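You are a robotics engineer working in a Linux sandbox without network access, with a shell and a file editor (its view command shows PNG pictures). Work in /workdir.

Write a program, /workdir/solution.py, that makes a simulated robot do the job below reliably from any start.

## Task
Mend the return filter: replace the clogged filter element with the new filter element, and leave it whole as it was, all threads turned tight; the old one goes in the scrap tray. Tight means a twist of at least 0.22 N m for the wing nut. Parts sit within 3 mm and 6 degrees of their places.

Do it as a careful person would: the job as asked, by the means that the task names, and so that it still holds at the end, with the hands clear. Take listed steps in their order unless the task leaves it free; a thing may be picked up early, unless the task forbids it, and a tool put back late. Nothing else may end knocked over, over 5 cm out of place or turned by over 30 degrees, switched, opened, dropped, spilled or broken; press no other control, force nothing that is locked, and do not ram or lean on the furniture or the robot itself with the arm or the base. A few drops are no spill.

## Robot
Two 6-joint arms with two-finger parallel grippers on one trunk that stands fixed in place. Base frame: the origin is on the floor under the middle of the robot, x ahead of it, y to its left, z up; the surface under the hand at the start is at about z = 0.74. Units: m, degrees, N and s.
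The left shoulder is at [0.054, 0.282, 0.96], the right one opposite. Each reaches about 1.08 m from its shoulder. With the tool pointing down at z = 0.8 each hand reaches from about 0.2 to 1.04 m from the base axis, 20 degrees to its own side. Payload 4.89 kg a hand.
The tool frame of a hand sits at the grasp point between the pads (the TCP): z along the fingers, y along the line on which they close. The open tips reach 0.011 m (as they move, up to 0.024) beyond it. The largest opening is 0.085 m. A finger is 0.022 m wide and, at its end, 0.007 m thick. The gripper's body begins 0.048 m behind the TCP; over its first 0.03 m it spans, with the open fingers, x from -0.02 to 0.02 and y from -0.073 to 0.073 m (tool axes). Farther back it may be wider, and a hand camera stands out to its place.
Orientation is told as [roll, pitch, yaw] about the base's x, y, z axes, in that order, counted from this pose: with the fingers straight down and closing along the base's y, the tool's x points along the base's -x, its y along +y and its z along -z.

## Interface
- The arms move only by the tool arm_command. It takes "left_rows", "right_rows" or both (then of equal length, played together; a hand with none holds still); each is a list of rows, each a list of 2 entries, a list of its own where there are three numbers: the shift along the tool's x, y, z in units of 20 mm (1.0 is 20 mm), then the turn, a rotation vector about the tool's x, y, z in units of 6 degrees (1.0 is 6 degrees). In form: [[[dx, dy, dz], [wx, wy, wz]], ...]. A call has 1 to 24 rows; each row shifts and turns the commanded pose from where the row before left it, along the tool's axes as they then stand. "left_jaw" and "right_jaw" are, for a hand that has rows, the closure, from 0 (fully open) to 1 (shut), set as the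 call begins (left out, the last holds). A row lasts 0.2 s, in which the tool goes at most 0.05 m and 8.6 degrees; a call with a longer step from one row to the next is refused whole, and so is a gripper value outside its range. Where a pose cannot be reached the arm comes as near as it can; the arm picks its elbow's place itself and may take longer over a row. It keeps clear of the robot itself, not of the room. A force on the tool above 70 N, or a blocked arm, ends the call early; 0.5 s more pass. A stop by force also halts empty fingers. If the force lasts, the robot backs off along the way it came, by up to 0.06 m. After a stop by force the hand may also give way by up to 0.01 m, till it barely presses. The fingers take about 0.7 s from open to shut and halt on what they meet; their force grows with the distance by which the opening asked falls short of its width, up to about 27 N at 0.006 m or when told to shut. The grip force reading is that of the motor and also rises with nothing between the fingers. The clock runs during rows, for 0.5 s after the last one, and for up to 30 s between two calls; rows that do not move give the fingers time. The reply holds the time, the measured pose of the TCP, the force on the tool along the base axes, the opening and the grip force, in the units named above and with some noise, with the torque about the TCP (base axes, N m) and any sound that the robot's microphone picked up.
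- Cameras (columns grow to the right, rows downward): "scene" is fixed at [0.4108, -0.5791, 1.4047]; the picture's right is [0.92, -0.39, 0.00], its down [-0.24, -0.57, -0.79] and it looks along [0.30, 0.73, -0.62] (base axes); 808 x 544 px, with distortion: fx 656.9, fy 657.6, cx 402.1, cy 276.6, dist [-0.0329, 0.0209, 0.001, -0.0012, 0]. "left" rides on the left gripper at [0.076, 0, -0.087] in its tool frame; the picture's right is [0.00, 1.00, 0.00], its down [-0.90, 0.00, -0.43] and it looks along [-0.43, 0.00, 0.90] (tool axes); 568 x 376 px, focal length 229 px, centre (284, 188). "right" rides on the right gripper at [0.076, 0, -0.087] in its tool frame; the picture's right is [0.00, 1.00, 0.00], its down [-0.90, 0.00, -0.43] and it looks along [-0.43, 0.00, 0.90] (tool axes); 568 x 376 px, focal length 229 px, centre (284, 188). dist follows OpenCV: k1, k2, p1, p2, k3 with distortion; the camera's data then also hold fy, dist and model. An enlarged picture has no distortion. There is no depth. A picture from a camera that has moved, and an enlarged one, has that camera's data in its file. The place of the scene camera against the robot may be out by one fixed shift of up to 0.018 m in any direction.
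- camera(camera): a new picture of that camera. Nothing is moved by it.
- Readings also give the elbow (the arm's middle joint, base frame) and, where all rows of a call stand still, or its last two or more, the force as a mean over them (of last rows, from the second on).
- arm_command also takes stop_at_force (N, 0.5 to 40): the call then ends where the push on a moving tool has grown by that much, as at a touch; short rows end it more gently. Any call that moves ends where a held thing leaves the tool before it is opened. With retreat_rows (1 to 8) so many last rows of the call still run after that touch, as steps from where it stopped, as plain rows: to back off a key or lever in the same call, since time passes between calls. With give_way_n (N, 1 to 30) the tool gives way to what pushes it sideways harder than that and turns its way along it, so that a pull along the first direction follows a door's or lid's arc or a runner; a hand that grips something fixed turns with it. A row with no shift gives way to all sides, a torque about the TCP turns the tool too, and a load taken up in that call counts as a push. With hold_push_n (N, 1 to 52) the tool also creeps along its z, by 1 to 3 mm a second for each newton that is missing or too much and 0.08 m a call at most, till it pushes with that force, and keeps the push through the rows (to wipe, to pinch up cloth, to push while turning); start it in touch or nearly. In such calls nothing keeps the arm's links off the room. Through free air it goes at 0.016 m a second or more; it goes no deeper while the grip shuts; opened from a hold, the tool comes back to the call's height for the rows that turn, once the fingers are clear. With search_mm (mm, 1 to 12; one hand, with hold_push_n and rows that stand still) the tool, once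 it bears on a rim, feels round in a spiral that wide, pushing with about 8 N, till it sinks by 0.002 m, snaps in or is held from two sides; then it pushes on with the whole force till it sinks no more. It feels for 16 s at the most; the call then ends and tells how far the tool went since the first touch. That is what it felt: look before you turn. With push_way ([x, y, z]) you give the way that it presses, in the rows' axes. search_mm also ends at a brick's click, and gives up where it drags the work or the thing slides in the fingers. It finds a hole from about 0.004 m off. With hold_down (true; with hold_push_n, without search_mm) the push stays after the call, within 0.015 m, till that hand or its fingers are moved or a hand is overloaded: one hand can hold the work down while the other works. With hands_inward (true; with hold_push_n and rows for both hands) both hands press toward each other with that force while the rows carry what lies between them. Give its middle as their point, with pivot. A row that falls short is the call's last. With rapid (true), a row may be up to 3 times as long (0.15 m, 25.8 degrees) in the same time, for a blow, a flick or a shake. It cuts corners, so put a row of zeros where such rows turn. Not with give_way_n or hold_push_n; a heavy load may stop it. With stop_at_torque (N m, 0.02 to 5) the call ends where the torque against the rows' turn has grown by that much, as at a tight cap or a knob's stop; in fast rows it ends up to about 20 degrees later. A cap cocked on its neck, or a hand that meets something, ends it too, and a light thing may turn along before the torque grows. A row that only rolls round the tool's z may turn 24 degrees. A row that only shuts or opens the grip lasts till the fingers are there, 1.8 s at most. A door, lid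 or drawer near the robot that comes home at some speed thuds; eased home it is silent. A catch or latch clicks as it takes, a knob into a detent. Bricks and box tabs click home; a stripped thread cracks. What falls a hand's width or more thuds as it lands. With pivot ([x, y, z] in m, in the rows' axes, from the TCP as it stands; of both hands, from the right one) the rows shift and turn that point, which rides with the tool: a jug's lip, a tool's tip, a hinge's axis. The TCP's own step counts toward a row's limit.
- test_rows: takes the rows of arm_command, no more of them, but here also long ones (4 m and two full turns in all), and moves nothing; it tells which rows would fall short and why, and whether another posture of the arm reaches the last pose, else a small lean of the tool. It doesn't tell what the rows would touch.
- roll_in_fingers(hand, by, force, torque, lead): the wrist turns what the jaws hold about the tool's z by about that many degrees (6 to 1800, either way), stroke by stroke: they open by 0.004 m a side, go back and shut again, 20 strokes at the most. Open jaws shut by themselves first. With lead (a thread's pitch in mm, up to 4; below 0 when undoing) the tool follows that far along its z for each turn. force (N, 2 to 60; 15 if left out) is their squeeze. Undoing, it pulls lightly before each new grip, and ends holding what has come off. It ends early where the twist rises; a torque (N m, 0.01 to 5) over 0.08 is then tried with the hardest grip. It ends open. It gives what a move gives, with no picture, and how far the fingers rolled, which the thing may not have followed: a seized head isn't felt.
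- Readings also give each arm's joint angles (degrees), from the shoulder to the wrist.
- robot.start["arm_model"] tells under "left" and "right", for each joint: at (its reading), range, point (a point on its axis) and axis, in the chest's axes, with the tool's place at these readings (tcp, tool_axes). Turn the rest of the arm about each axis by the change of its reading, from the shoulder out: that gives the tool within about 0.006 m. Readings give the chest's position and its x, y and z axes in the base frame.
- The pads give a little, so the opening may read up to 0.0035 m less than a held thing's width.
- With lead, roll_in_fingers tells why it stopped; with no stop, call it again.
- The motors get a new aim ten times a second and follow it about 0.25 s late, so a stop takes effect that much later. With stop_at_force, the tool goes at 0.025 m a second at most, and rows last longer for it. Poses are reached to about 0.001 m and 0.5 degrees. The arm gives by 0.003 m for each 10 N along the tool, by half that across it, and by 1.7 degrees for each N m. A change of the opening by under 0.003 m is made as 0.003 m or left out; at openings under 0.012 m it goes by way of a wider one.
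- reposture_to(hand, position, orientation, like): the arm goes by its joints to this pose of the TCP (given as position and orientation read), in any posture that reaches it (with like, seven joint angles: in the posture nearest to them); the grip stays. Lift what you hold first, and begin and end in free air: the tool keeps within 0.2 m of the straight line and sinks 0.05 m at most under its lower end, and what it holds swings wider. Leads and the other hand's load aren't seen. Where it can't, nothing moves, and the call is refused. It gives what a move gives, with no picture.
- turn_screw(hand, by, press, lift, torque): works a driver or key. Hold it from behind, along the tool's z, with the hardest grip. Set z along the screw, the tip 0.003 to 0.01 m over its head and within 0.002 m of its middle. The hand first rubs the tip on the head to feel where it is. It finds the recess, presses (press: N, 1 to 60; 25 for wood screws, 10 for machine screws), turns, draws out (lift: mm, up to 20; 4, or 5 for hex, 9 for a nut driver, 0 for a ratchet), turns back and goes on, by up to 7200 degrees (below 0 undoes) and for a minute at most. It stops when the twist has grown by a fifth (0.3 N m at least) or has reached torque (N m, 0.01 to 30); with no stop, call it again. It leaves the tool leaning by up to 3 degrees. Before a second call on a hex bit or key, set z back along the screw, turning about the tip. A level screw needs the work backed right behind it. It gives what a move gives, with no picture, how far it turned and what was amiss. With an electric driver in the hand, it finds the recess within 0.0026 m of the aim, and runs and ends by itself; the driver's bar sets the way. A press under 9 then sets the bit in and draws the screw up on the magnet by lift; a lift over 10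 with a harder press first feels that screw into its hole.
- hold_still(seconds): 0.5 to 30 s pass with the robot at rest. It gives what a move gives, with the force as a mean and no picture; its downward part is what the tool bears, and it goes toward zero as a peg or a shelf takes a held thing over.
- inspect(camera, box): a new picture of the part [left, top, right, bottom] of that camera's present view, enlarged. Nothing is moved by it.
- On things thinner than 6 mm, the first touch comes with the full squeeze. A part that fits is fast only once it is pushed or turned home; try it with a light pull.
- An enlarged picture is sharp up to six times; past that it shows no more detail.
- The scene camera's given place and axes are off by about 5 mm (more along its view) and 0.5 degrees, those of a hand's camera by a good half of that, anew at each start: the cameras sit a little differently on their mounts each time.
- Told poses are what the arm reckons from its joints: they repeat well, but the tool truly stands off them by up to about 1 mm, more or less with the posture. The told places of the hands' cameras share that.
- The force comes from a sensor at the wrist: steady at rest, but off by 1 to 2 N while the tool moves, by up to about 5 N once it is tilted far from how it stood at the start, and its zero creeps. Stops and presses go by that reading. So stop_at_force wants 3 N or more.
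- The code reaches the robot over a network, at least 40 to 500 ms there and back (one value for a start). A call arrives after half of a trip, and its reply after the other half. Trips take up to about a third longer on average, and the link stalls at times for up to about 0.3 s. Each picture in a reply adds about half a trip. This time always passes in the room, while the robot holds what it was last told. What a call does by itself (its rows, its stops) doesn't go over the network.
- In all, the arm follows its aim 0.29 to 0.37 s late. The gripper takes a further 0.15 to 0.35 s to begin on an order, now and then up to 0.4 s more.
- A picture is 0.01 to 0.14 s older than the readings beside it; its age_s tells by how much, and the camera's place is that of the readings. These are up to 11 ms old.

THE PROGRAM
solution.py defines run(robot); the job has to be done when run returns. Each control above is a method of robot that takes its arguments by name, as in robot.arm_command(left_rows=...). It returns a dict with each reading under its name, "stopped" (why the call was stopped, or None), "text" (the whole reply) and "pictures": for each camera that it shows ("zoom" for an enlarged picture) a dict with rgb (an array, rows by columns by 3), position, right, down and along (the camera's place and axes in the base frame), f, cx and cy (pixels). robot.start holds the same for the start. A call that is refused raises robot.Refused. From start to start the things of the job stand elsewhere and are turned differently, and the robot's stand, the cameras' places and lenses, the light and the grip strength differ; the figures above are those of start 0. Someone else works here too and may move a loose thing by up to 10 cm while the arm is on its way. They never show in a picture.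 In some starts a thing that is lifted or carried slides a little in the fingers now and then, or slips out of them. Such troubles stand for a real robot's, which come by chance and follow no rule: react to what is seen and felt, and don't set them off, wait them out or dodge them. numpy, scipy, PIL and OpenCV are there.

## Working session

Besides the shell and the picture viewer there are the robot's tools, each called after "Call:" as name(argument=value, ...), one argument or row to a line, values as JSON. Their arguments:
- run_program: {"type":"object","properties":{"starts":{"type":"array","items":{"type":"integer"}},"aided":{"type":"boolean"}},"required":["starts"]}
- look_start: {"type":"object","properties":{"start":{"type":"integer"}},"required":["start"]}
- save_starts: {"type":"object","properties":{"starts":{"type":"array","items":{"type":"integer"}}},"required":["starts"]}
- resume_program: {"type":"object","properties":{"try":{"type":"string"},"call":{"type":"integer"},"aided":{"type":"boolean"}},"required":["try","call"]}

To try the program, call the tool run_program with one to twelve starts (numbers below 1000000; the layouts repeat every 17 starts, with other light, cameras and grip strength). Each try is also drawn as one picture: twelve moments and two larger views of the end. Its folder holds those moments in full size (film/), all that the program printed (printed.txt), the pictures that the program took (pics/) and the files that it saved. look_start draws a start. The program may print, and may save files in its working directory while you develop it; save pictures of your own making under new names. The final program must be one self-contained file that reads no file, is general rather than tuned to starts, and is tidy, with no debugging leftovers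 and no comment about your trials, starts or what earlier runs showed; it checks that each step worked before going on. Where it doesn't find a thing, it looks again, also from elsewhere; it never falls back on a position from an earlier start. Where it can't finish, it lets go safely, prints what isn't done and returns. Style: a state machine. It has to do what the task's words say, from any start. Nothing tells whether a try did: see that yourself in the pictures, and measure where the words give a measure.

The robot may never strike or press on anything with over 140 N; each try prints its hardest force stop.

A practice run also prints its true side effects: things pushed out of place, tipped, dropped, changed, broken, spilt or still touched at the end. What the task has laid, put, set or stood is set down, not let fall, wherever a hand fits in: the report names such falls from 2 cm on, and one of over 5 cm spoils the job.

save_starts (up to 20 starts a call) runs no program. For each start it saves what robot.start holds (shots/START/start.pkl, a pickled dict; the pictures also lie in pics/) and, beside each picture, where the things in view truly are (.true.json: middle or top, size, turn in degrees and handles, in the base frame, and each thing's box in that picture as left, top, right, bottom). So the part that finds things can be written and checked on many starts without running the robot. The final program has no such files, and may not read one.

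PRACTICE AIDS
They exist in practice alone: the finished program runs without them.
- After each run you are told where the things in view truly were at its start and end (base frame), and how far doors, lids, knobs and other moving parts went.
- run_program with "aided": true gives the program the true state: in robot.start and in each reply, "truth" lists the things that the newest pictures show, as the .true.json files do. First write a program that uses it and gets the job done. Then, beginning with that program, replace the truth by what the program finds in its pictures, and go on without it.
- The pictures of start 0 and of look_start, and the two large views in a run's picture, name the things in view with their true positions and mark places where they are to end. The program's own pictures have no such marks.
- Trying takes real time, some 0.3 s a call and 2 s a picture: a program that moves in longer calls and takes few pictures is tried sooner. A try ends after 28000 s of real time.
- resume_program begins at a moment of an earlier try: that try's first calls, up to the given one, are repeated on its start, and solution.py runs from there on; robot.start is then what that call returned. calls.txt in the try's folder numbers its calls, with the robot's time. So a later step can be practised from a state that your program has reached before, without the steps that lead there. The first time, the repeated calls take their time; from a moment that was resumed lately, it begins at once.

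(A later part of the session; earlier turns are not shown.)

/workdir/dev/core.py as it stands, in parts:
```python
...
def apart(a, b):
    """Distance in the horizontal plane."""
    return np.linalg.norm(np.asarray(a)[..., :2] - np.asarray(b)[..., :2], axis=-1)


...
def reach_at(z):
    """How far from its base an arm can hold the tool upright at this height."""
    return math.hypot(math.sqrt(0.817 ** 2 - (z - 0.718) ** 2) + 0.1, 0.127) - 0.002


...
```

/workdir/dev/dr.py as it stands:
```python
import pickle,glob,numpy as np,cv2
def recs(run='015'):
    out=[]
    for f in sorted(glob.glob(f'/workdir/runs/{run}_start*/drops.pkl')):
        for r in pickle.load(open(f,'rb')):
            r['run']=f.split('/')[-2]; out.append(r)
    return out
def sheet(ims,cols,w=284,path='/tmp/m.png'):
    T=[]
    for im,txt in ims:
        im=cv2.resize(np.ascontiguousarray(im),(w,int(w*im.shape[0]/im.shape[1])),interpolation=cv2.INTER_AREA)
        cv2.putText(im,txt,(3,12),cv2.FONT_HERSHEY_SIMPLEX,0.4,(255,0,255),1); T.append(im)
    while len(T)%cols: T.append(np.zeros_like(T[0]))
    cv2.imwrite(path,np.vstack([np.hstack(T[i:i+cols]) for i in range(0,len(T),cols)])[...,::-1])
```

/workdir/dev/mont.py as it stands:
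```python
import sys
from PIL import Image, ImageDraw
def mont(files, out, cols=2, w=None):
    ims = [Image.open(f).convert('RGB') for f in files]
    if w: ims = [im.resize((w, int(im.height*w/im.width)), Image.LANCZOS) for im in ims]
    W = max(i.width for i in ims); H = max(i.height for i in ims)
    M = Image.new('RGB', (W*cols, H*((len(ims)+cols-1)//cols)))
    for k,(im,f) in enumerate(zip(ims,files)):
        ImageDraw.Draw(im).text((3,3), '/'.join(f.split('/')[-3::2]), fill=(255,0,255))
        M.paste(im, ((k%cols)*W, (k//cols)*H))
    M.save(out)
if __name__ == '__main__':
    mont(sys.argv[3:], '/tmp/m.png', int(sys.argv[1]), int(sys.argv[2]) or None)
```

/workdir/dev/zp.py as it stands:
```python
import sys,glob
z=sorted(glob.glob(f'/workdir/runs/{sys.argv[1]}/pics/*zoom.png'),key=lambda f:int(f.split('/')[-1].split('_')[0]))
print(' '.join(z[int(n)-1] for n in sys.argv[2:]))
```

```bash
cd /workdir; n=$(grep -n "DROP" runs/017_start0/log.txt | head -1 | cut -d: -f1); sed -n "$n,\$p" runs/017_start0/log.txt | grep -v "inspect\|camera z\|span=0.05 score=0.[0-3]" | cut -c1-215 | head -120
```

```text
!! DROP element spring [0.6681 0.0301 0.8964]
168 t=237 l n1 d=[ 6.3 -3.9  1.3] w=[0. 0. 0.] ft_jaw=0.77 p=[0.6624, 0.0259, 0.9209] o=[0.1, 0.0, -0.2] F=[0.3, -0.3, -0.3] Tz=-0.01 op=0.0197 g=0.1  
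169 t=238 l n3 d=[0 0 0] w=[0 0 0] p=[0.6624, 0.0259, 0.9209] o=[0.1, 0.0, -0.2] F=[0.2, -0.1, -0.2] Tz=-0.01 op=0.0197 g=0.0  heard: thud
170 t=240 l n1 d=[0 0 0] w=[0 0 0] ft_jaw=1.00 p=[0.6624, 0.0259, 0.9209] o=[0.1, 0.0, -0.2] F=[0.4, -0.2, -0.3] Tz=-0.01 op=0.0 g=21.5  
!! SETBACK carry the element spring slipped out
>> recover
171 t=243 l n0 d=0 w=0 econds=2.00 p=[0.6624, 0.0259, 0.9209] o=[0.1, 0.0, -0.2] F=[0.4, -0.3, -0.4] Tz=-0.02 op=0.0 g=21.9  
172 t=244 l n1 d=[0 0 0] w=[0 0 0] ft_jaw=0.55 p=[0.6624, 0.0259, 0.9209] o=[0.1, 0.0, -0.2] F=[0.4, -0.3, -0.5] Tz=-0.01 op=0.0381 g=0.1  
173 t=246 l n1 d=[ 0.   0.  -7.1] w=[0. 0. 0.] p=[0.6626, 0.026, 0.9275] o=[0.1, -0.1, -0.2] F=[-0.2, -0.1, -0.6] Tz=-0.02 op=0.0381 g=0.2  
>> search
>> look_round left element spring
174 t=247 l n4 d=[   0.     0.  -117.1] w=[0. 0. 0.] p=[0.6621, 0.0261, 1.045] o=[0.1, 0.0, -0.2] F=[0.0, -0.5, -1.0] Tz=-0.02 op=0.0381 g=0.1  
175 t=248 l n3 d=[-76.4  -0.1   0. ] w=[0. 0. 0.] p=[0.7387, 0.0253, 1.0451] o=[0.1, 0.1, -0.2] F=[-0.5, -1.0, 0.7] Tz=-0.02 op=0.0381 g=0.1  
      odd_places [[0.878, 0.315]]
      POSE  spring z32 span=0.05 score=0.44 m=[0.8833 0.3446 0.749 ] ax=[-0.5   0.87  0.  ] 0.9s 
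      POSE  spring z33 span=0.05 score=0.56 m=[0.6441 0.0692 0.749 ] ax=[1.   0.09 0.  ] 1.5s 
      POSE  spring z34 span=0.05 score=0.41 m=[0.7322 0.0698 0.749 ] ax=[1.   0.09 0.  ] 1.6s 
      POSE  spring z35 span=0.05 score=0.44 m=[0.6862 0.0902 0.749 ] ax=[0. 1. 0.] 1.9s 
      POSE  spring z36 span=0.05 score=0.59 m=[0.6468 0.0695 0.749 ] ax=[1. 0. 0.] 1.8s 
      POSE  spring z38 span=0.05 score=0.40 m=[ 0.6323 -0.0954  0.749 ] ax=[1. 0. 0.] 1.3s 
      POSE  spring z39 span=0.05 score=0.43 m=[ 0.6801 -0.0158  0.749 ] ax=[-1.    0.09  0.  ] 1.2s 
185 t=263 l n1 d=[0. 0. 0.] w=[0. 0. 0.] p=[0.7387, 0.0254, 1.045] o=[0.1, 0.0, -0.2] F=[-0.2, 0.3, -0.2] Tz=-0.02 op=0.0381 g=0.1  
186 t=264 l n2 d=[15.6 44.   0. ] w=[0. 0. 0.] p=[0.7234, 0.0696, 1.0451] o=[0.0, -0.1, -0.2] F=[0.2, -0.8, -0.2] Tz=0.0 op=0.0381 g=0.1  
      POSE  spring z40 span=0.012 score=0.49 m=[0.6467 0.0683 0.749 ] ax=[1. 0. 0.] 0.3s 
188 t=266 l n3 d=[ 75.3 -11.    0. ] w=[ 0.  0. 22.] p=[0.6467, 0.0684, 1.0445] o=[0.1, -0.2, -22.1] F=[0.4, -0.1, -0.1] Tz=-0.01 op=0.0381 g=0.1  
189 t=268 l n4 d=[  0.   0. 117.] w=[0. 0. 0.] p=[0.6466, 0.0682, 0.9283] o=[0.0, 0.0, -22.0] F=[0.0, -0.2, -0.4] Tz=-0.01 op=0.0381 g=0.0  
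      POSE  spring z41 span=0.0025 score=0.48 m=[0.6452 0.0675 0.749 ] ax=[-1.    0.09  0.  ] 0.2s 
>> rescue
191 t=269 l n1 d=[ 1.1 -1.3  0. ] w=[  0.   0. -22.] p=[0.6453, 0.0678, 0.9283] o=[0.1, -0.1, 0.1] F=[-0.2, 0.0, -0.2] Tz=-0.01 op=0.0381 g=0.0  
>> grope left element spring
192 t=270 l n1 d=[0 0 0] w=[0 0 0] ft_jaw=0.55 p=[0.6454, 0.0678, 0.9282] o=[0.1, -0.1, -0.1] F=[0.0, 0.0, -0.3] Tz=-0.01 op=0.0381 g=0.1  
193 t=271 l n1 d=[5.  0.3 0.1] w=[0. 0. 5.] p=[0.6406, 0.0673, 0.9282] o=[0.0, -0.1, -4.8] F=[0.0, -0.2, 0.0] Tz=-0.01 op=0.0381 g=0.0  
194 t=274 l n4 d=[  0.1   0.2 135.7] w=[0. 0. 0.] p=[0.6407, 0.0675, 0.8004] o=[-0.1, -0.7, -4.9] F=[-3.6, 1.9, 18.5] Tz=-0.01 op=0.0347 g=4.8  
195 t=274 l n12 d=[ 0.  0. 34.] w=[0. 0. 0.] _force=4.00 p=[0.6408, 0.067, 0.7984] o=[-0.3, -0.2, -5.0] F=[-2.8, -3.4, 7.1] Tz=-0.09 op=0.0439 g=4.0 STOP stopped in row 1 (left hand): the force on the tool changed b
196 t=275 l n11 d=[ 0.  0. 32.] w=[0. 0. 0.] _force=4.00 p=[0.641, 0.0678, 0.8001] o=[-0.2, -0.4, -4.9] F=[0.4, 0.8, 1.9] Tz=0.01 op=0.0388 g=0.0 STOP stopped in row 1 (left hand): the force on the tool changed by a
197 t=277 l n1 d=[ 0.   0.  -2.5] w=[0. 0. 0.] p=[0.6406, 0.0676, 0.8029] o=[-0.1, -0.1, -5.0] F=[-0.5, 0.1, 0.0] Tz=-0.01 op=0.0381 g=0.1  
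198 t=278 l n1 d=[0 0 0] w=[0 0 0] ft_jaw=1.00 p=[0.6406, 0.0676, 0.8029] o=[-0.1, -0.1, -5.0] F=[-0.3, -0.4, 0.1] Tz=-0.01 op=0.0 g=22.1  
!! SETBACK grope the fingers didn't close on the element spring
>> recover
199 t=281 l n0 d=0 w=0 econds=2.00 p=[0.6406, 0.0676, 0.8029] o=[-0.1, -0.1, -5.0] F=[-0.3, -0.2, 0.1] Tz=-0.01 op=0.0 g=22.0  
200 t=282 l n1 d=[0 0 0] w=[0 0 0] ft_jaw=0.35 p=[0.6406, 0.0676, 0.8029] o=[-0.1, -0.1, -5.0] F=[-0.4, -0.3, 0.0] Tz=-0.01 op=0.0551 g=0.2  
201 t=284 l n4 d=[   0.     0.  -125.1] w=[0. 0. 0.] p=[0.64, 0.0677, 0.9278] o=[-0.1, -0.1, -5.0] F=[0.0, -0.3, 0.1] Tz=-0.02 op=0.0547 g=0.0  
>> search
>> look_round left element spring
202 t=286 l n4 d=[   0.     0.  -117.1] w=[0. 0. 0.] p=[0.6399, 0.0678, 1.0456] o=[-0.1, -0.1, -5.0] F=[0.4, 0.2, -0.8] Tz=-0.01 op=0.0551 g=0.1  
203 t=287 l n3 d=[-81.3   4.5   0.3] w=[ 0.  0. -5.] p=[0.7218, 0.068, 1.0447] o=[0.0, 0.1, 0.0] F=[0.1, -0.5, -0.5] Tz=-0.01 op=0.0547 g=0.0  
      odd_places []
      POSE  spring z42 span=0.05 score=0.57 m=[0.668  0.0918 0.749 ] ax=[0. 1. 0.] 1.8s 
      POSE  spring z43 span=0.05 score=0.62 m=[0.7057 0.0922 0.749 ] ax=[0. 1. 0.] 2.7s 
      POSE  spring z44 span=0.05 score=0.56 m=[0.704  0.0999 0.749 ] ax=[0. 1. 0.] 1.8s 
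      POSE  spring z47 span=0.05 score=0.49 m=[0.6468 0.0103 0.749 ] ax=[1. 0. 0.] 1.3s 
      POSE  spring z48 span=0.05 score=0.48 m=[0.6463 0.0103 0.749 ] ax=[1. 0. 0.] 3.5s 
212 t=304 l n1 d=[ 0.   0.  -0.1] w=[0. 0. 0.] p=[0.7216, 0.068, 1.0445] o=[-0.1, 0.0, 0.0] F=[-0.3, -0.5, -0.4] Tz=-0.02 op=0.0547 g=0.0  
213 t=305 l n2 d=[-60.4  24.4  -0.1] w=[0. 0. 0.] p=[0.7813, 0.0923, 1.0449] o=[-0.1, 0.1, -0.1] F=[-0.7, -0.3, -0.6] Tz=-0.02 op=0.0547 g=0.0  
      POSE  spring z49 span=0.012 score=0.46 m=[0.7045 0.0891 0.749 ] ax=[0. 1. 0.] 0.3s 
215 t=308 l n10 d=[ 57.5 -42.9  -0. ] w=[ 0.   0.  76.5] p=[0.7045, 0.0886, 1.0447] o=[-0.1, -0.2, -76.6] F=[0.3, 0.0, 0.4] Tz=0.0 op=0.0547 g=0.1  
216 t=310 l n4 d=[  0.   0. 117.] w=[0. 0. 0.] p=[0.705, 0.089, 0.9287] o=[-0.1, -0.1, -76.5] F=[0.2, -0.4, 0.5] Tz=-0.01 op=0.0547 g=0.1  
      POSE  spring z50 span=0.0025 score=0.42 m=[0.7048 0.0905 0.749 ] ax=[0. 1. 0.] 0.3s 
218 t=312 l n4 d=[   0.     0.  -116.7] w=[0. 0. 0.] p=[0.7051, 0.0891, 1.0447] o=[-0.1, -0.2, -76.5] F=[0.0, -0.1, -0.7] Tz=-0.01 op=0.0547 g=0.1  
219 t=315 l n10 d=[-25.4  26.4  -0.2] w=[  0.    0.  -76.5] p=[0.7443, 0.0919, 1.0455] o=[0.0, 0.0, 0.1] F=[-0.1, -0.1, 0.1] Tz=-0.01 op=0.0551 g=0.0  
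      POSE  spring z51 span=0.012 score=0.50 m=[0.6677 0.0891 0.749 ] ax=[0. 1. 0.] 0.3s 
221 t=317 l n6 d=[ 69.8 -26.7   0.2] w=[ 0.   0.  45.2] p=[0.6675, 0.089, 1.0449] o=[0.0, -0.2, -45.3] F=[0.5, -0.2, -0.4] Tz=-0.01 op=0.0547 g=0.1  
222 t=319 l n4 d=[  0.   0. 117.] w=[0. 0. 0.] p=[0.6677, 0.0889, 0.9279] o=[-0.1, -0.1, -45.2] F=[0.0, -0.3, 0.5] Tz=0.0 op=0.0547 g=0.0  
      POSE  spring z52 span=0.0025 score=0.39 m=[0.6695 0.0904 0.749 ] ax=[0. 1. 0.] 0.3s 
>> look_round left element spring
224 t=321 l n4 d=[   0.     0.  -117.1] w=[0. 0. 0.] p=[0.6677, 0.0892, 1.0453] o=[-0.1, -0.2, -45.2] F=[0.2, -0.4, -0.4] Tz=0.0 op=0.0547 g=0.1  
225 t=323 l n6 d=[-104.1   -1.7    0.1] w=[  0.    0.  -45.2] p=[0.7617, 0.0404, 1.0455] o=[0.1, -0.1, 0.0] F=[0.4, 0.3, -0.5] Tz=0.0 op=0.0551 g=0.0  
      odd_places [[0.892, 0.266]]
      POSE  spring z53 span=0.05 score=0.42 m=[0.9221 0.2284 0.749 ] ax=[0.17 0.98 0.  ] 0.9s 
      POSE  spring z54 span=0.05 score=0.51 m=[0.6871 0.0397 0.779 ] ax=[0. 0. 1.] 1.6s 
      POSE  spring z55 span=0.05 score=0.43 m=[0.7325 0.0689 0.749 ] ax=[1. 0. 0.] 1.0s 
      POSE  spring z56 span=0.05 score=0.55 m=[0.7332 0.069  0.749 ] ax=[1. 0. 0.] 0.9s 
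      POSE  spring z57 span=0.05 score=0.49 m=[0.6358 0.0689 0.749 ] ax=[1. 0. 0.] 1.6s 
      POSE  spring z58 span=0.05 score=0.40 m=[0.6366 0.0106 0.749 ] ax=[1. 0. 0.] 1.3s 
      POSE  spring z59 span=0.05 score=0.40 m=[0.6448 0.0108 0.749 ] ax=[1. 0. 0.] 1.3s 
      POSE  spring z60 span=0.05 score=0.42 m=[0.7332 0.0108 0.749 ] ax=[1. 0. 0.] 1.3s 
235 t=336 l n1 d=[0.  0.  0.3] w=[0. 0. 0.] p=[0.7627, 0.0401, 1.045] o=[0.1, -0.3, 0.0] F=[0.2, 0.1, -0.2] Tz=-0.02 op=0.0547 g=0.0  
236 t=337 l n2 d=[-47.2  28.8   0. ] w=[0. 0. 0.] p=[0.8093, 0.0686, 1.0454] o=[0.0, -0.2, -0.1] F=[-0.3, -0.5, 0.5] Tz=-0.02 op=0.0547 g=0.0  
      POSE  spring z61 span=0.012 score=0.48 m=[0.7252 0.0683 0.749 ] ax=[1. 0. 0.] 0.4s 
238 t=341 l n12 d=[ 56.7 -50.4   0.2] w=[ 0.  0. 90.] p=[0.7252, 0.0683, 1.0453] o=[0.3, 0.1, -89.9] F=[0.1, -0.3, 0.0] Tz=-0.03 op=0.0547 g=0.1  
239 t=343 l n4 d=[  0.   0. 117.] w=[0. 0. 0.] p=[0.725, 0.0682, 0.9289] o=[0.2, 0.1, -89.8] F=[0.6, -0.6, -0.1] Tz=-0.01 op=0.0547 g=0.0  
      POSE  spring z62 span=0.0025 score=0.36 m=[0.7254 0.0659 0.749 ] ax=[1. 0. 0.] 0.3s 
241 t=345 l n4 d=[   0.     0.  -116.4] w=[ 0.4 -0.1  0.2] p=[0.7255, 0.0686, 1.0441] o=[-0.2, -0.1, -90.2] F=[0.7, -0.8, -0.7] Tz=-0.02 op=0.0547 g=0.0  
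242 t=348 l n12 d=[-42.1   8.7  -0.5] w=[  0.   0. -90.] p=[0.7633, 0.0399, 1.0453] o=[-0.2, 0.3, -0.2] F=[-0.2, -0.3, -0.5] Tz=-0.01 op=0.0547 g=0.0  
      POSE  spring z63 span=0.012 score=0.51 m=[0.6858 0.0387 0.779 ] ax=[0. 0. 1.] 0.5s 
244 t=350 l n3 d=[77.6  0.1  0.1] w=[ 0.   0.  -2.6] p=[0.6856, 0.0388, 1.0454] o=[-0.3, 0.3, 2.4] F=[0.7, -0.4, -0.6] Tz=-0.01 op=0.0551 g=0.2  
245 t=352 l n4 d=[  0.   0. 117.] w=[-0.3 -0.3 -0.2] p=[0.686, 0.0386, 0.9288] o=[0.2, 0.2, 2.4] F=[-0.2, -0.3, -0.1] Tz=0.0 op=0.0547 g=0.1  
      POSE  spring z64 span=0.0025 score=0.14 m=[0.6855 0.0372 0.815 ] ax=[0. 0. 1.] 1.8s 
247 t=355 l n4 d=[   0.     0.  -116.5] w=[ 0.2 -0.3 -0.2] p=[0.6856, 0.0386, 1.0447] o=[0.0, -0.2, 2.9] F=[0.0, -0.2, -0.6] Tz=-0.03 op=0.0551 g=0.1  
248 t=356 l n2 d=[-27.4  29.4  -0.1] w=[0.  0.  2.6] p=[0.7112, 0.0691, 1.0453] o=[0.0, -0.1, 0.1] F=[0.1, -0.4, -0.4] Tz=0.0 op=0.0547 g=0.0  
      POSE  spring z65 span=0.012 score=0.52 m=[0.6476 0.0682 0.749 ] ax=[1. 0. 0.] 0.4s 
250 t=358 l n3 d=[63.1 -9.   0.1] w=[ 0.   0.  22.3] p=[0.6476, 0.0676, 1.0443] o=[0.0, -0.2, -22.2] F=[0.5, -0.2, -0.5] Tz=-0.01 op=0.0547 g=0.1  
251 t=360 l n4 d=[  0.   0. 117.] w=[0. 0. 0.] p=[0.6474, 0.0674, 0.9276] o=[0.0, -0.1, -22.0] F=[-0.2, -0.2, -0.1] Tz=-0.01 op=0.0547 g=0.2  
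      POSE  spring z66 span=0.0025 score=0.46 m=[0.6452 0.0677 0.749 ] ax=[-1.    0.09  0.  ] 0.3s 
>> rescue
  REFUSED arm_command row 1 steps farther than a row can; nothing moved
>> recover
253 t=363 l n0 d=0 w=0 econds=2.00 p=[0.6475, 0.0674, 0.9279] o=[0.0, -0.2, -22.0] F=[-0.2, -0.6, -0.2] Tz=0.01 op=0.0547 g=0.0  
254 t=365 l n1 d=[0 0 0] w=[0 0 0] ft_jaw=0.18 p=[0.6474, 0.0674, 0.9278] o=[0.0, -0.2, -22.0] F=[0.0, -0.4, -0.4] Tz=0.0 op=0.07 g=0.0  
>> search
>> look_round left element spring
255 t=366 l n4 d=[   0.     0.  -117.1] w=[0. 0. 0.] p=[0.6473, 0.0677, 1.0456] o=[0.0, -0.2, -22.0] F=[0.3, -0.6, -0.2] Tz=-0.02 op=0.07 g=0.0  
256 t=368 l n3 d=[-71.3  18.8   0.3] w=[  0.   0. -22.] p=[0.7217, 0.0677, 1.0454] o=[0.1, 0.0, -0.2] F=[-0.3, -0.7, 0.0] Tz=-0.02 op=0.07 g=0.0  
      odd_places []
      POSE  spring z67 span=0.05 score=0.56 m=[0.6679 0.0912 0.749 ] ax=[0. 1. 0.] 1.9s 
      POSE  spring z68 span=0.05 score=0.55 m=[0.7062 0.0915 0.749 ] ax=[0. 1. 0.] 3.2s 
      POSE  spring z69 span=0.05 score=0.49 m=[0.7041 0.0995 0.749 ] ax=[0. 1. 0.] 1.8s 
      POSE  spring z72 span=0.05 score=0.44 m=[0.6476 0.0099 0.749 ] ax=[1. 0. 0.] 1.3s 
      POSE  spring z73 span=0.05 score=0.47 m=[0.7329 0.01   0.749 ] ax=[1. 0. 0.] 3.3s 
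265 t=385 l n1 d=[0.  0.  0.2] w=[0. 0. 0.] p=[0.7216, 0.0677, 1.0453] o=[0.1, -0.1, -0.3] F=[-0.3, -0.3, -0.4] Tz=-0.02 op=0.07 g=0.1  
266 t=386 l n1 d=[-22.6  23.5   0.1] w=[0. 0. 0.] p=[0.7444, 0.0911, 1.0449] o=[0.0, 0.0, -0.3] F=[-0.1, -0.8, 0.3] Tz=-0.02 op=0.07 g=0.1  
      POSE  spring z74 span=0.012 score=0.44 m=[0.6675 0.0895 0.749 ] ax=[0. 1. 0.] 0.3s 
268 t=389 l n6 d=[ 70.2 -25.8  -0. ] w=[ 0.   0.  45.4] p=[0.6676, 0.0899, 1.0448] o=[0.1, -0.3, -45.3] F=[0.4, -0.3, -0.6] Tz=-0.01 op=0.07 g=0.0  
269 t=390 l n4 d=[  0.   0. 117.] w=[0. 0. 0.] p=[0.6673, 0.0899, 0.9276] o=[0.0, -0.2, -45.2] F=[-0.3, -0.2, 0.5] Tz=-0.01 op=0.07 g=0.0  
      POSE  spring z75 span=0.0025 score=0.39 m=[0.6694 0.0903 0.749 ] ax=[0. 1. 0.] 0.3s 
271 t=392 l n4 d=[   0.     0.  -117.2] w=[0. 0. 0.] p=[0.6678, 0.0899, 1.0446] o=[0.1, -0.3, -45.2] F=[-0.2, -0.3, -0.2] Tz=-0.01 op=0.07 g=0.0  
272 t=394 l n6 d=[-99.5  51.4  -0.2] w=[  0.    0.  -45.4] p=[0.7822, 0.0908, 1.045] o=[0.1, 0.0, 0.0] F=[-0.3, 0.3, 0.7] Tz=-0.02 op=0.07 g=0.0  
      POSE  spring z76 span=0.012 score=0.50 m=[0.7043 0.0909 0.749 ] ax=[0. 1. 0.] 0.4s 
274 t=398 l n10 d=[ 59.5 -41.2   0. ] w=[ 0.   0.  76.7] p=[0.7041, 0.0911, 1.0451] o=[0.1, -0.2, -77.1] F=[0.1, -0.4, 0.1] Tz=-0.01 op=0.07 g=0.1  
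275 t=399 l n4 d=[  0.   0. 117.] w=[ 0.1  0.2 -0.4] p=[0.7048, 0.0908, 0.929] o=[0.1, -0.2, -76.5] F=[0.1, -0.4, 0.4] Tz=0.01 op=0.07 g=0.1  
```

```bash
cd /workdir && python3 - <<'E'
import sys; sys.path.insert(0,'/workdir/dev')
from dr import *
from core import *
R=recs()
for i,r in enumerate(R):
    t=r['truth']
    if not t: print(i,'none'); continue
    c=np.array(t['centre']); sp=max(reach_at(.79)-apart(c,(.06,y)) for y in (.42,-.42))
    if sp<0.03: print(i,r['part'],c,t['tilt'],round(sp,3),r['stud'].round(3))
E
echo; grep -h "SETBACK.*\(no longer\|isn.t where\)" -B3 -A14 runs/01[2346]_start*/log.txt | grep "SETBACK\|FIT" | cut -c1-170 | awk '/SETBACK/{print prev; print; n=0; next} {prev=$0; if(n++<1) print}' | head -70
```

```text
108 bypass disc [1.045 0.649 0.759] 93 -0.091 [ 0.736 -0.061  0.881]

      FIT HOUSING z108 score=0.04 c=[ 0.5753 -0.072   0.825 ] dg=[ 4.84 -1.88  0.  ] tilt=0.0 T [0.547, -0.122, 0.783] [0.74, 0.825] tilt 0
      FIT HOUSING z108 score=0.04 c=[ 0.5753 -0.072   0.825 ] dg=[ 4.84 -1.88  0.  ] tilt=0.0 T [0.547, -0.122, 0.783] [0.74, 0.825] tilt 0
!! SETBACK pick the filter housing is no longer where it was
      FIT STUD z109 score=0.85 c=[0.6856 0.041  0.881 ] dg=[ 0.12 -0.06  0.  ] tilt=0.0 T [0.685, 0.04, 0.814] [0.748, 0.881] tilt 0
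      FIT BYPASS z67 score=0.00 c=[0.7995 0.2726 0.748 ] dg=[-1.89  2.7   0.  ] tilt=0.0 T [0.83, 0.211, 0.744] [0.74, 0.748] tilt 0
!! SETBACK pick the bypass disc is no longer where it was
      FIT STUD z68 score=0.94 c=[0.8359 0.0403 0.881 ] dg=[-0.38  0.37  0.  ] tilt=0.0 T [0.835, 0.04, 0.814] [0.748, 0.881] tilt 0
      FIT ELEM z56 score=0.03 c=[0.7776 0.2854 0.784 ] dg=[-8.2  -1.21  0.  ] tilt=0.0 T [0.722, 0.253, 0.762] [0.74, 0.784] tilt 0
!! SETBACK pick the new filter element is no longer where it was
      FIT STUD z57 score=0.88 c=[ 0.7856 -0.0106  0.881 ] dg=[0.3  0.03 0.  ] tilt=0.0 T [0.785, -0.011, 0.814] [0.748, 0.881] tilt 0
      FIT ELEM z48 score=0.00 c=[ 0.6686 -0.1255  0.784 ] dg=[-1.57  5.41  0.  ] T [0.634, -0.206, 0.762] [0.74, 0.784] tilt 0
!! SETBACK pick the clogged filter element is no longer where it was
      FIT ELEM z49 score=0.02 c=[ 0.6786 -0.1143  0.784 ] dg=[ 7.3  17.69  0.  ] T [0.634, -0.206, 0.762] [0.74, 0.784] tilt 0
      FIT ELEM z46 score=0.00 c=[0.6651 0.3451 0.784 ] dg=[-5.15  0.29  0.  ] T [0.622, 0.387, 0.762] [0.74, 0.784] tilt 0
!! SETBACK pick the new filter element is no longer where it was
      FIT STUD z47 score=0.90 c=[0.6865 0.0907 0.881 ] dg=[ 0.16 -0.    0.  ] T [0.685, 0.09, 0.814] [0.748, 0.881] tilt 0
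      FIT MAGNET z62 score=0.00 c=[0.5349 0.1085 0.748 ] dg=[-5.97 -0.57  0.  ] 
!! SETBACK pick the magnet ring is no longer where it was
      FIT STUD z63 score=0.89 c=[0.6863 0.0391 0.881 ] dg=[-0.01  0.02  0.  ] T [0.685, 0.039, 0.814] [0.748, 0.881] tilt 0
      FIT MAGNET z55 score=0.01 c=[ 0.6402 -0.1302  0.748 ] dg=[11.26 -0.42  0.  ] 
!! SETBACK pick the magnet ring is no longer where it was
      FIT STUD z56 score=0.68 c=[ 0.8361 -0.0598  0.881 ] dg=[-0.33  0.15  0.  ] T [0.835, -0.06, 0.814] [0.748, 0.881] tilt 0
      FIT ELEM z45 score=0.03 c=[0.6427 0.0424 0.784 ] dg=[-3.43 -1.77  0.  ] T [0.638, 0.079, 0.762] [0.74, 0.784] tilt 0
!! SETBACK pick the new filter element is no longer where it was
      FIT STUD z46 score=0.76 c=[ 0.7341 -0.0104  0.881 ] dg=[-0.29  0.05  0.  ] T [0.735, -0.01, 0.814] [0.748, 0.881] tilt 0
      FIT ELEM z52 score=0.00 c=[0.8576 0.2822 0.784 ] dg=[-5.97 -0.57  0.  ] T [0.793, 0.274, 0.762] [0.74, 0.784] tilt 0
!! SETBACK pick the new filter element is no longer where it was
      FIT STUD z53 score=0.79 c=[0.7848 0.1399 0.881 ] dg=[0.22 0.19 0.  ] T [0.785, 0.14, 0.814] [0.748, 0.881] tilt 0
      FIT HOUSING z99 score=0.04 c=[ 0.5612 -0.0239  0.825 ] dg=[0.99 5.33 0.  ] T [0.505, -0.023, 0.782] [0.74, 0.825] tilt 0
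!! SETBACK pick the filter housing is no longer where it was
```

```bash
cd /workdir && n=$(grep -n "no longer" runs/017_start2/log.txt | head -1 | cut -d: -f1); sed -n "$((n-14)),+15p" runs/017_start2/log.txt | cut -c1-200; echo; grep -n "DROP magnet" -A200 runs/017_start10/log.txt | grep -v "inspect\|camera z\|span=0.05\|span=0.012" | grep -A9 "span=0.0025" | cut -c1-200 | head -60
```

```text
377 inspect z70 [221, 107, 352, 194]
      POSE element z70 span=0.0025 score=0.53 m=[ 0.6628 -0.0448  0.765 ] ax=[0. 0. 1.] 0.4s T e=[-1 -6 -3] tilt 18 yaw -40.0
>> scrap
378 t=567 l n15 d=[  61.3  485.2 -122. ] w=[ 0.   0.  22.7] p=[0.4995, 0.4202, 1.0493] o=[-0.1, 0.0, 0.0] F=[0.8, 0.0, -0.2] Tz=0.02 op=0.0642 g=0.0  
>> pick right clogged filter element
379 t=568 r n1 d=[0 0 0] w=[0 0 0] ht_jaw=0.24 p=[0.4996, -0.4194, 1.0498] o=[0.0, -0.1, -0.2] F=[-0.5, 0.4, -0.1] Tz=-0.01 op=0.0654 g=0.0  
>> locate right clogged filter element
380 t=571 r n14 d=[-233.6  374.8  121.6] w=[0. 0. 0.] p=[0.7334, -0.0448, 0.9274] o=[-0.1, 0.0, -0.2] F=[-0.6, 0.4, 0.3] Tz=-0.03 op=0.0654 g=0.0  
381 inspect z71 [220, 36, 359, 128]
      FIT ELEM z71 score=0.55 c=[ 0.663  -0.0449  0.784 ] dg=[ 0.2  -0.07  0.  ] T [0.664, -0.039, 0.768] [0.737, 0.798] tilt 18
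382 t=573 r n3 d=[70.4 -0.1 -0.6] w=[0. 0. 0.] p=[0.6636, -0.0449, 0.9283] o=[0.0, -0.3, -0.2] F=[-0.5, 1.2, 0.0] Tz=0.0 op=0.0654 g=0.0  
383 t=574 r n3 d=[ 0.3  0.  99.1] w=[0. 0. 0.] p=[0.6636, -0.0448, 0.8294] o=[0.0, -0.1, -0.2] F=[-0.3, 0.0, -0.1] Tz=0.01 op=0.0654 g=0.0  
384 inspect z72 [230, 160, 352, 241]
      FIT ELEM z72 score=0.28 c=[ 0.6647 -0.0462  0.784 ] dg=[ 1.7  -1.31  0.  ] T [0.664, -0.039, 0.768] [0.737, 0.798] tilt 18
!! SETBACK pick the clogged filter element is no longer where it was
>> recover

344-      POSE et ring z51 span=0.0025 score=0.76 m=[ 0.6389 -0.0292  0.747 ] ax=[0. 0. 1.] 0.0s T e=[-1  2  3] tilt 0 yaw -67.0
345->> rescue
346->> grope right magnet ring
347-237 t=373 r n1 d=[0 0 0] w=[0 0 0] ht_jaw=0.39 p=[0.6391, -0.0284, 0.9283] o=[0.0, 0.0, -13.6] F=[-0.1, 0.6, 1.0] Tz=0.0 op=0.0524 g=0.0  
348-238 t=374 r n1 d=[-0.  -0.8  0.2] w=[0.  0.  1.2] p=[0.6391, -0.0284, 0.9283] o=[0.0, 0.0, -15.2] F=[-0.6, 0.5, 1.3] Tz=-0.01 op=0.0524 g=0.1  
349-239 t=376 r n5 d=[ -0.   -0.3 143.6] w=[0. 0. 0.] p=[0.6392, -0.0298, 0.7846] o=[0.0, 0.1, -15.1] F=[0.1, 0.3, 1.5] Tz=0.0 op=0.0524 g=0.0  
350-240 t=378 r n7 d=[ 0.   0.  19.5] w=[0. 0. 0.] _force=4.00 p=[0.6391, -0.0296, 0.7677] o=[-0.1, 0.1, -15.1] F=[-0.5, 0.5, 1.9] Tz=0.0 op=0.0524 g=0.1 STOP stopped in row 7 (right hand): the force 
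351-241 t=379 r n1 d=[ 0.   0.  -3.8] w=[0. 0. 0.] p=[0.6393, -0.0297, 0.772] o=[0.0, 0.0, -15.1] F=[-0.6, 0.2, 1.0] Tz=-0.02 op=0.0524 g=0.1  
352-242 t=381 r n1 d=[0 0 0] w=[0 0 0] ht_jaw=1.00 p=[0.6394, -0.0297, 0.7723] o=[0.0, 0.0, -15.1] F=[-0.6, 0.2, 2.1] Tz=-0.01 op=0.0 g=19.8  
353-!! SETBACK grope the fingers didn't close on the magnet ring
--
373-      POSE et ring z54 span=0.0025 score=0.77 m=[ 0.6377 -0.0298  0.75  ] ax=[0. 0. 1.] 0.0s T e=[-2  1  6] tilt 0 yaw -67.0
374->> rescue
375->> grope right magnet ring
376-256 t=399 r n1 d=[0 0 0] w=[0 0 0] ht_jaw=0.39 p=[0.6394, -0.0298, 0.9282] o=[0.1, -0.1, -13.3] F=[-0.3, 0.2, 1.2] Tz=0.0 op=0.0521 g=0.0  
377-257 t=400 r n1 d=[ 1.5 -0.5  0.1] w=[ 0.   0.  16.7] p=[0.6372, -0.0298, 0.9284] o=[0.1, -0.1, -30.2] F=[-0.3, 0.2, 1.2] Tz=-0.01 op=0.0521 g=0.1  
378-258 t=402 r n5 d=[ -0.1   0.1 140.6] w=[0. 0. 0.] p=[0.6379, -0.0299, 0.7873] o=[0.0, 0.0, -30.1] F=[0.0, 0.1, 1.6] Tz=-0.01 op=0.0521 g=0.0  
379-259 t=405 r n8 d=[ 0.   0.  22.4] w=[0. 0. 0.] _force=4.00 p=[0.6383, -0.0296, 0.7678] o=[0.0, 0.0, -30.1] F=[-0.6, 0.7, 2.2] Tz=0.0 op=0.0521 g=0.3 STOP stopped in row 8 (right hand): the force o
380-260 t=406 r n1 d=[ 0.   0.  -3.8] w=[0. 0. 0.] p=[0.6381, -0.0299, 0.7719] o=[0.1, 0.0, -30.1] F=[-0.6, 0.2, 0.8] Tz=-0.02 op=0.0521 g=0.1  
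381-261 t=408 r n1 d=[0 0 0] w=[0 0 0] ht_jaw=1.00 p=[0.6382, -0.0299, 0.7723] o=[0.1, 0.0, -30.1] F=[-0.3, 0.2, 2.5] Tz=-0.02 op=0.0 g=19.5  
382-!! SETBACK grope the fingers didn't close on the magnet ring
--
402-      POSE et ring z57 span=0.0025 score=0.76 m=[ 0.6408 -0.0271  0.747 ] ax=[0. 0. 1.] 0.0s T e=[-1  1  3] tilt 0 yaw -67.0
403->> rescue
404->> grope right magnet ring
405-275 t=426 r n1 d=[0 0 0] w=[0 0 0] ht_jaw=0.39 p=[0.6408, -0.0269, 0.9279] o=[0.1, 0.0, -14.7] F=[-0.1, 0.4, 1.7] Tz=-0.01 op=0.0517 g=0.0  
406-276 t=427 r n2 d=[ 0.  -0.2 -0.3] w=[  0.    0.  -44.8] p=[0.6408, -0.0269, 0.9279] o=[0.1, 0.0, 29.9] F=[-0.2, 0.3, 1.2] Tz=0.0 op=0.0517 g=0.1  
407-277 t=429 r n5 d=[  0.   -0.  143.4] w=[0. 0. 0.] p=[0.6417, -0.0265, 0.7847] o=[0.2, 0.0, 29.9] F=[-0.6, 0.3, 1.5] Tz=0.0 op=0.0517 g=0.1  
408-278 t=431 r n7 d=[ 0.   0.  19.6] w=[0. 0. 0.] _force=4.00 p=[0.6416, -0.0266, 0.7653] o=[0.1, 0.0, 29.9] F=[-0.4, 0.5, 1.9] Tz=0.01 op=0.0517 g=0.1  
409-279 t=433 r n1 d=[0 0 0] w=[0 0 0] ht_jaw=1.00 p=[0.6416, -0.0266, 0.7652] o=[0.1, 0.0, 29.9] F=[-0.4, 0.6, 1.8] Tz=0.0 op=0.0 g=24.3  
410-!! SETBACK grope the fingers didn't close on the magnet ring
411->> recover
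--
430-      POSE et ring z60 span=0.0025 score=0.73 m=[ 0.5689 -0.0163  0.744 ] ax=[0. 0. 1.] 0.0s T e=[0 2 0] tilt 0 yaw -67.0
431->> strip
432-293 t=451 r n1 d=[0 0 0] w=[0 0 0] ht_jaw=0.27 p=[0.5686, -0.0159, 0.9286] o=[0.1, 0.0, -12.5] F=[-0.6, -0.1, 1.2] Tz=0.0 op=0.0623 g=0.0  
433->> choose_spot right bypass disc
434-294 t=453 r n3 d=[-31.5  71.1   0.2] w=[  0.    0.  -12.5] p=[0.6099, 0.0502, 0.928] o=[-0.1, -0.1, -0.1] F=[-0.5, 0.2, 1.0] Tz=-0.02 op=0.0623 g=0.1  
436-296 t=455 r n5 d=[-125.1 -109.5    0. ] w=[0. 0. 0.] p=[0.7345, -0.0596, 0.9284] o=[0.1, 0.0, 0.0] F=[-0.5, 0.7, 1.2] Tz=-0.01 op=0.0623 g=0.2  
438-      FIT STUD z61 score=0.74 c=[ 0.735  -0.0592  0.881 ] dg=[-0.07  0.3   0.  ] T [0.735, -0.06, 0.814] [0.748, 0.881] tilt 0
440-      FIT BYPASS z62 score=0.64 c=[ 0.735  -0.0595  0.837 ] dg=[ 0.01 -0.39  0.  ] T [0.735, -0.061, 0.833] [0.829, 0.837] tilt 0
441->> grasp right bypass disc
442-299 t=457 r n2 d=[-0.3  0.  64.9] w=[0. 0. 0.] p=[0.7352, -0.0595, 0.8637] o=[0.0, -0.1, 0.0] F=[-0.5, 0.1, 1.3] Tz=0.0 op=0.0623 g=0.1  
--
515-      POSE element z76 span=0.0025 score=0.61 m=[ 0.7349 -0.0588  0.807 ] ax=[0. 0. 1.] 1.5s T e=[0 1 0] tilt 0 yaw -89.0
516->> strip
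517-346 t=528 r n1 d=[0 0 0] w=[0 0 0] ht_jaw=0.24 p=[0.7346, -0.0584, 0.9282] o=[0.0, 0.0, -1.6] F=[-0.5, 0.1, 1.1] Tz=0.0 op=0.065 g=0.1  
518-347 t=530 r n8 d=[-114.  -223.9    0. ] w=[ 0.   0.  -1.5] p=[0.8448, -0.2835, 0.9282] o=[0.1, 0.0, 0.0] F=[-0.6, 0.7, 1.5] Tz=-0.01 op=0.065 g=0.1  
```

```bash
cd /workdir && python3 dev/mont.py 3 0 $(python3 dev/zp.py 017_start10 51 57) $(python3 dev/zp.py 017_start2 70) $(python3 dev/zp.py 017_start0 40 41 50)
```

```text
(no output)
```

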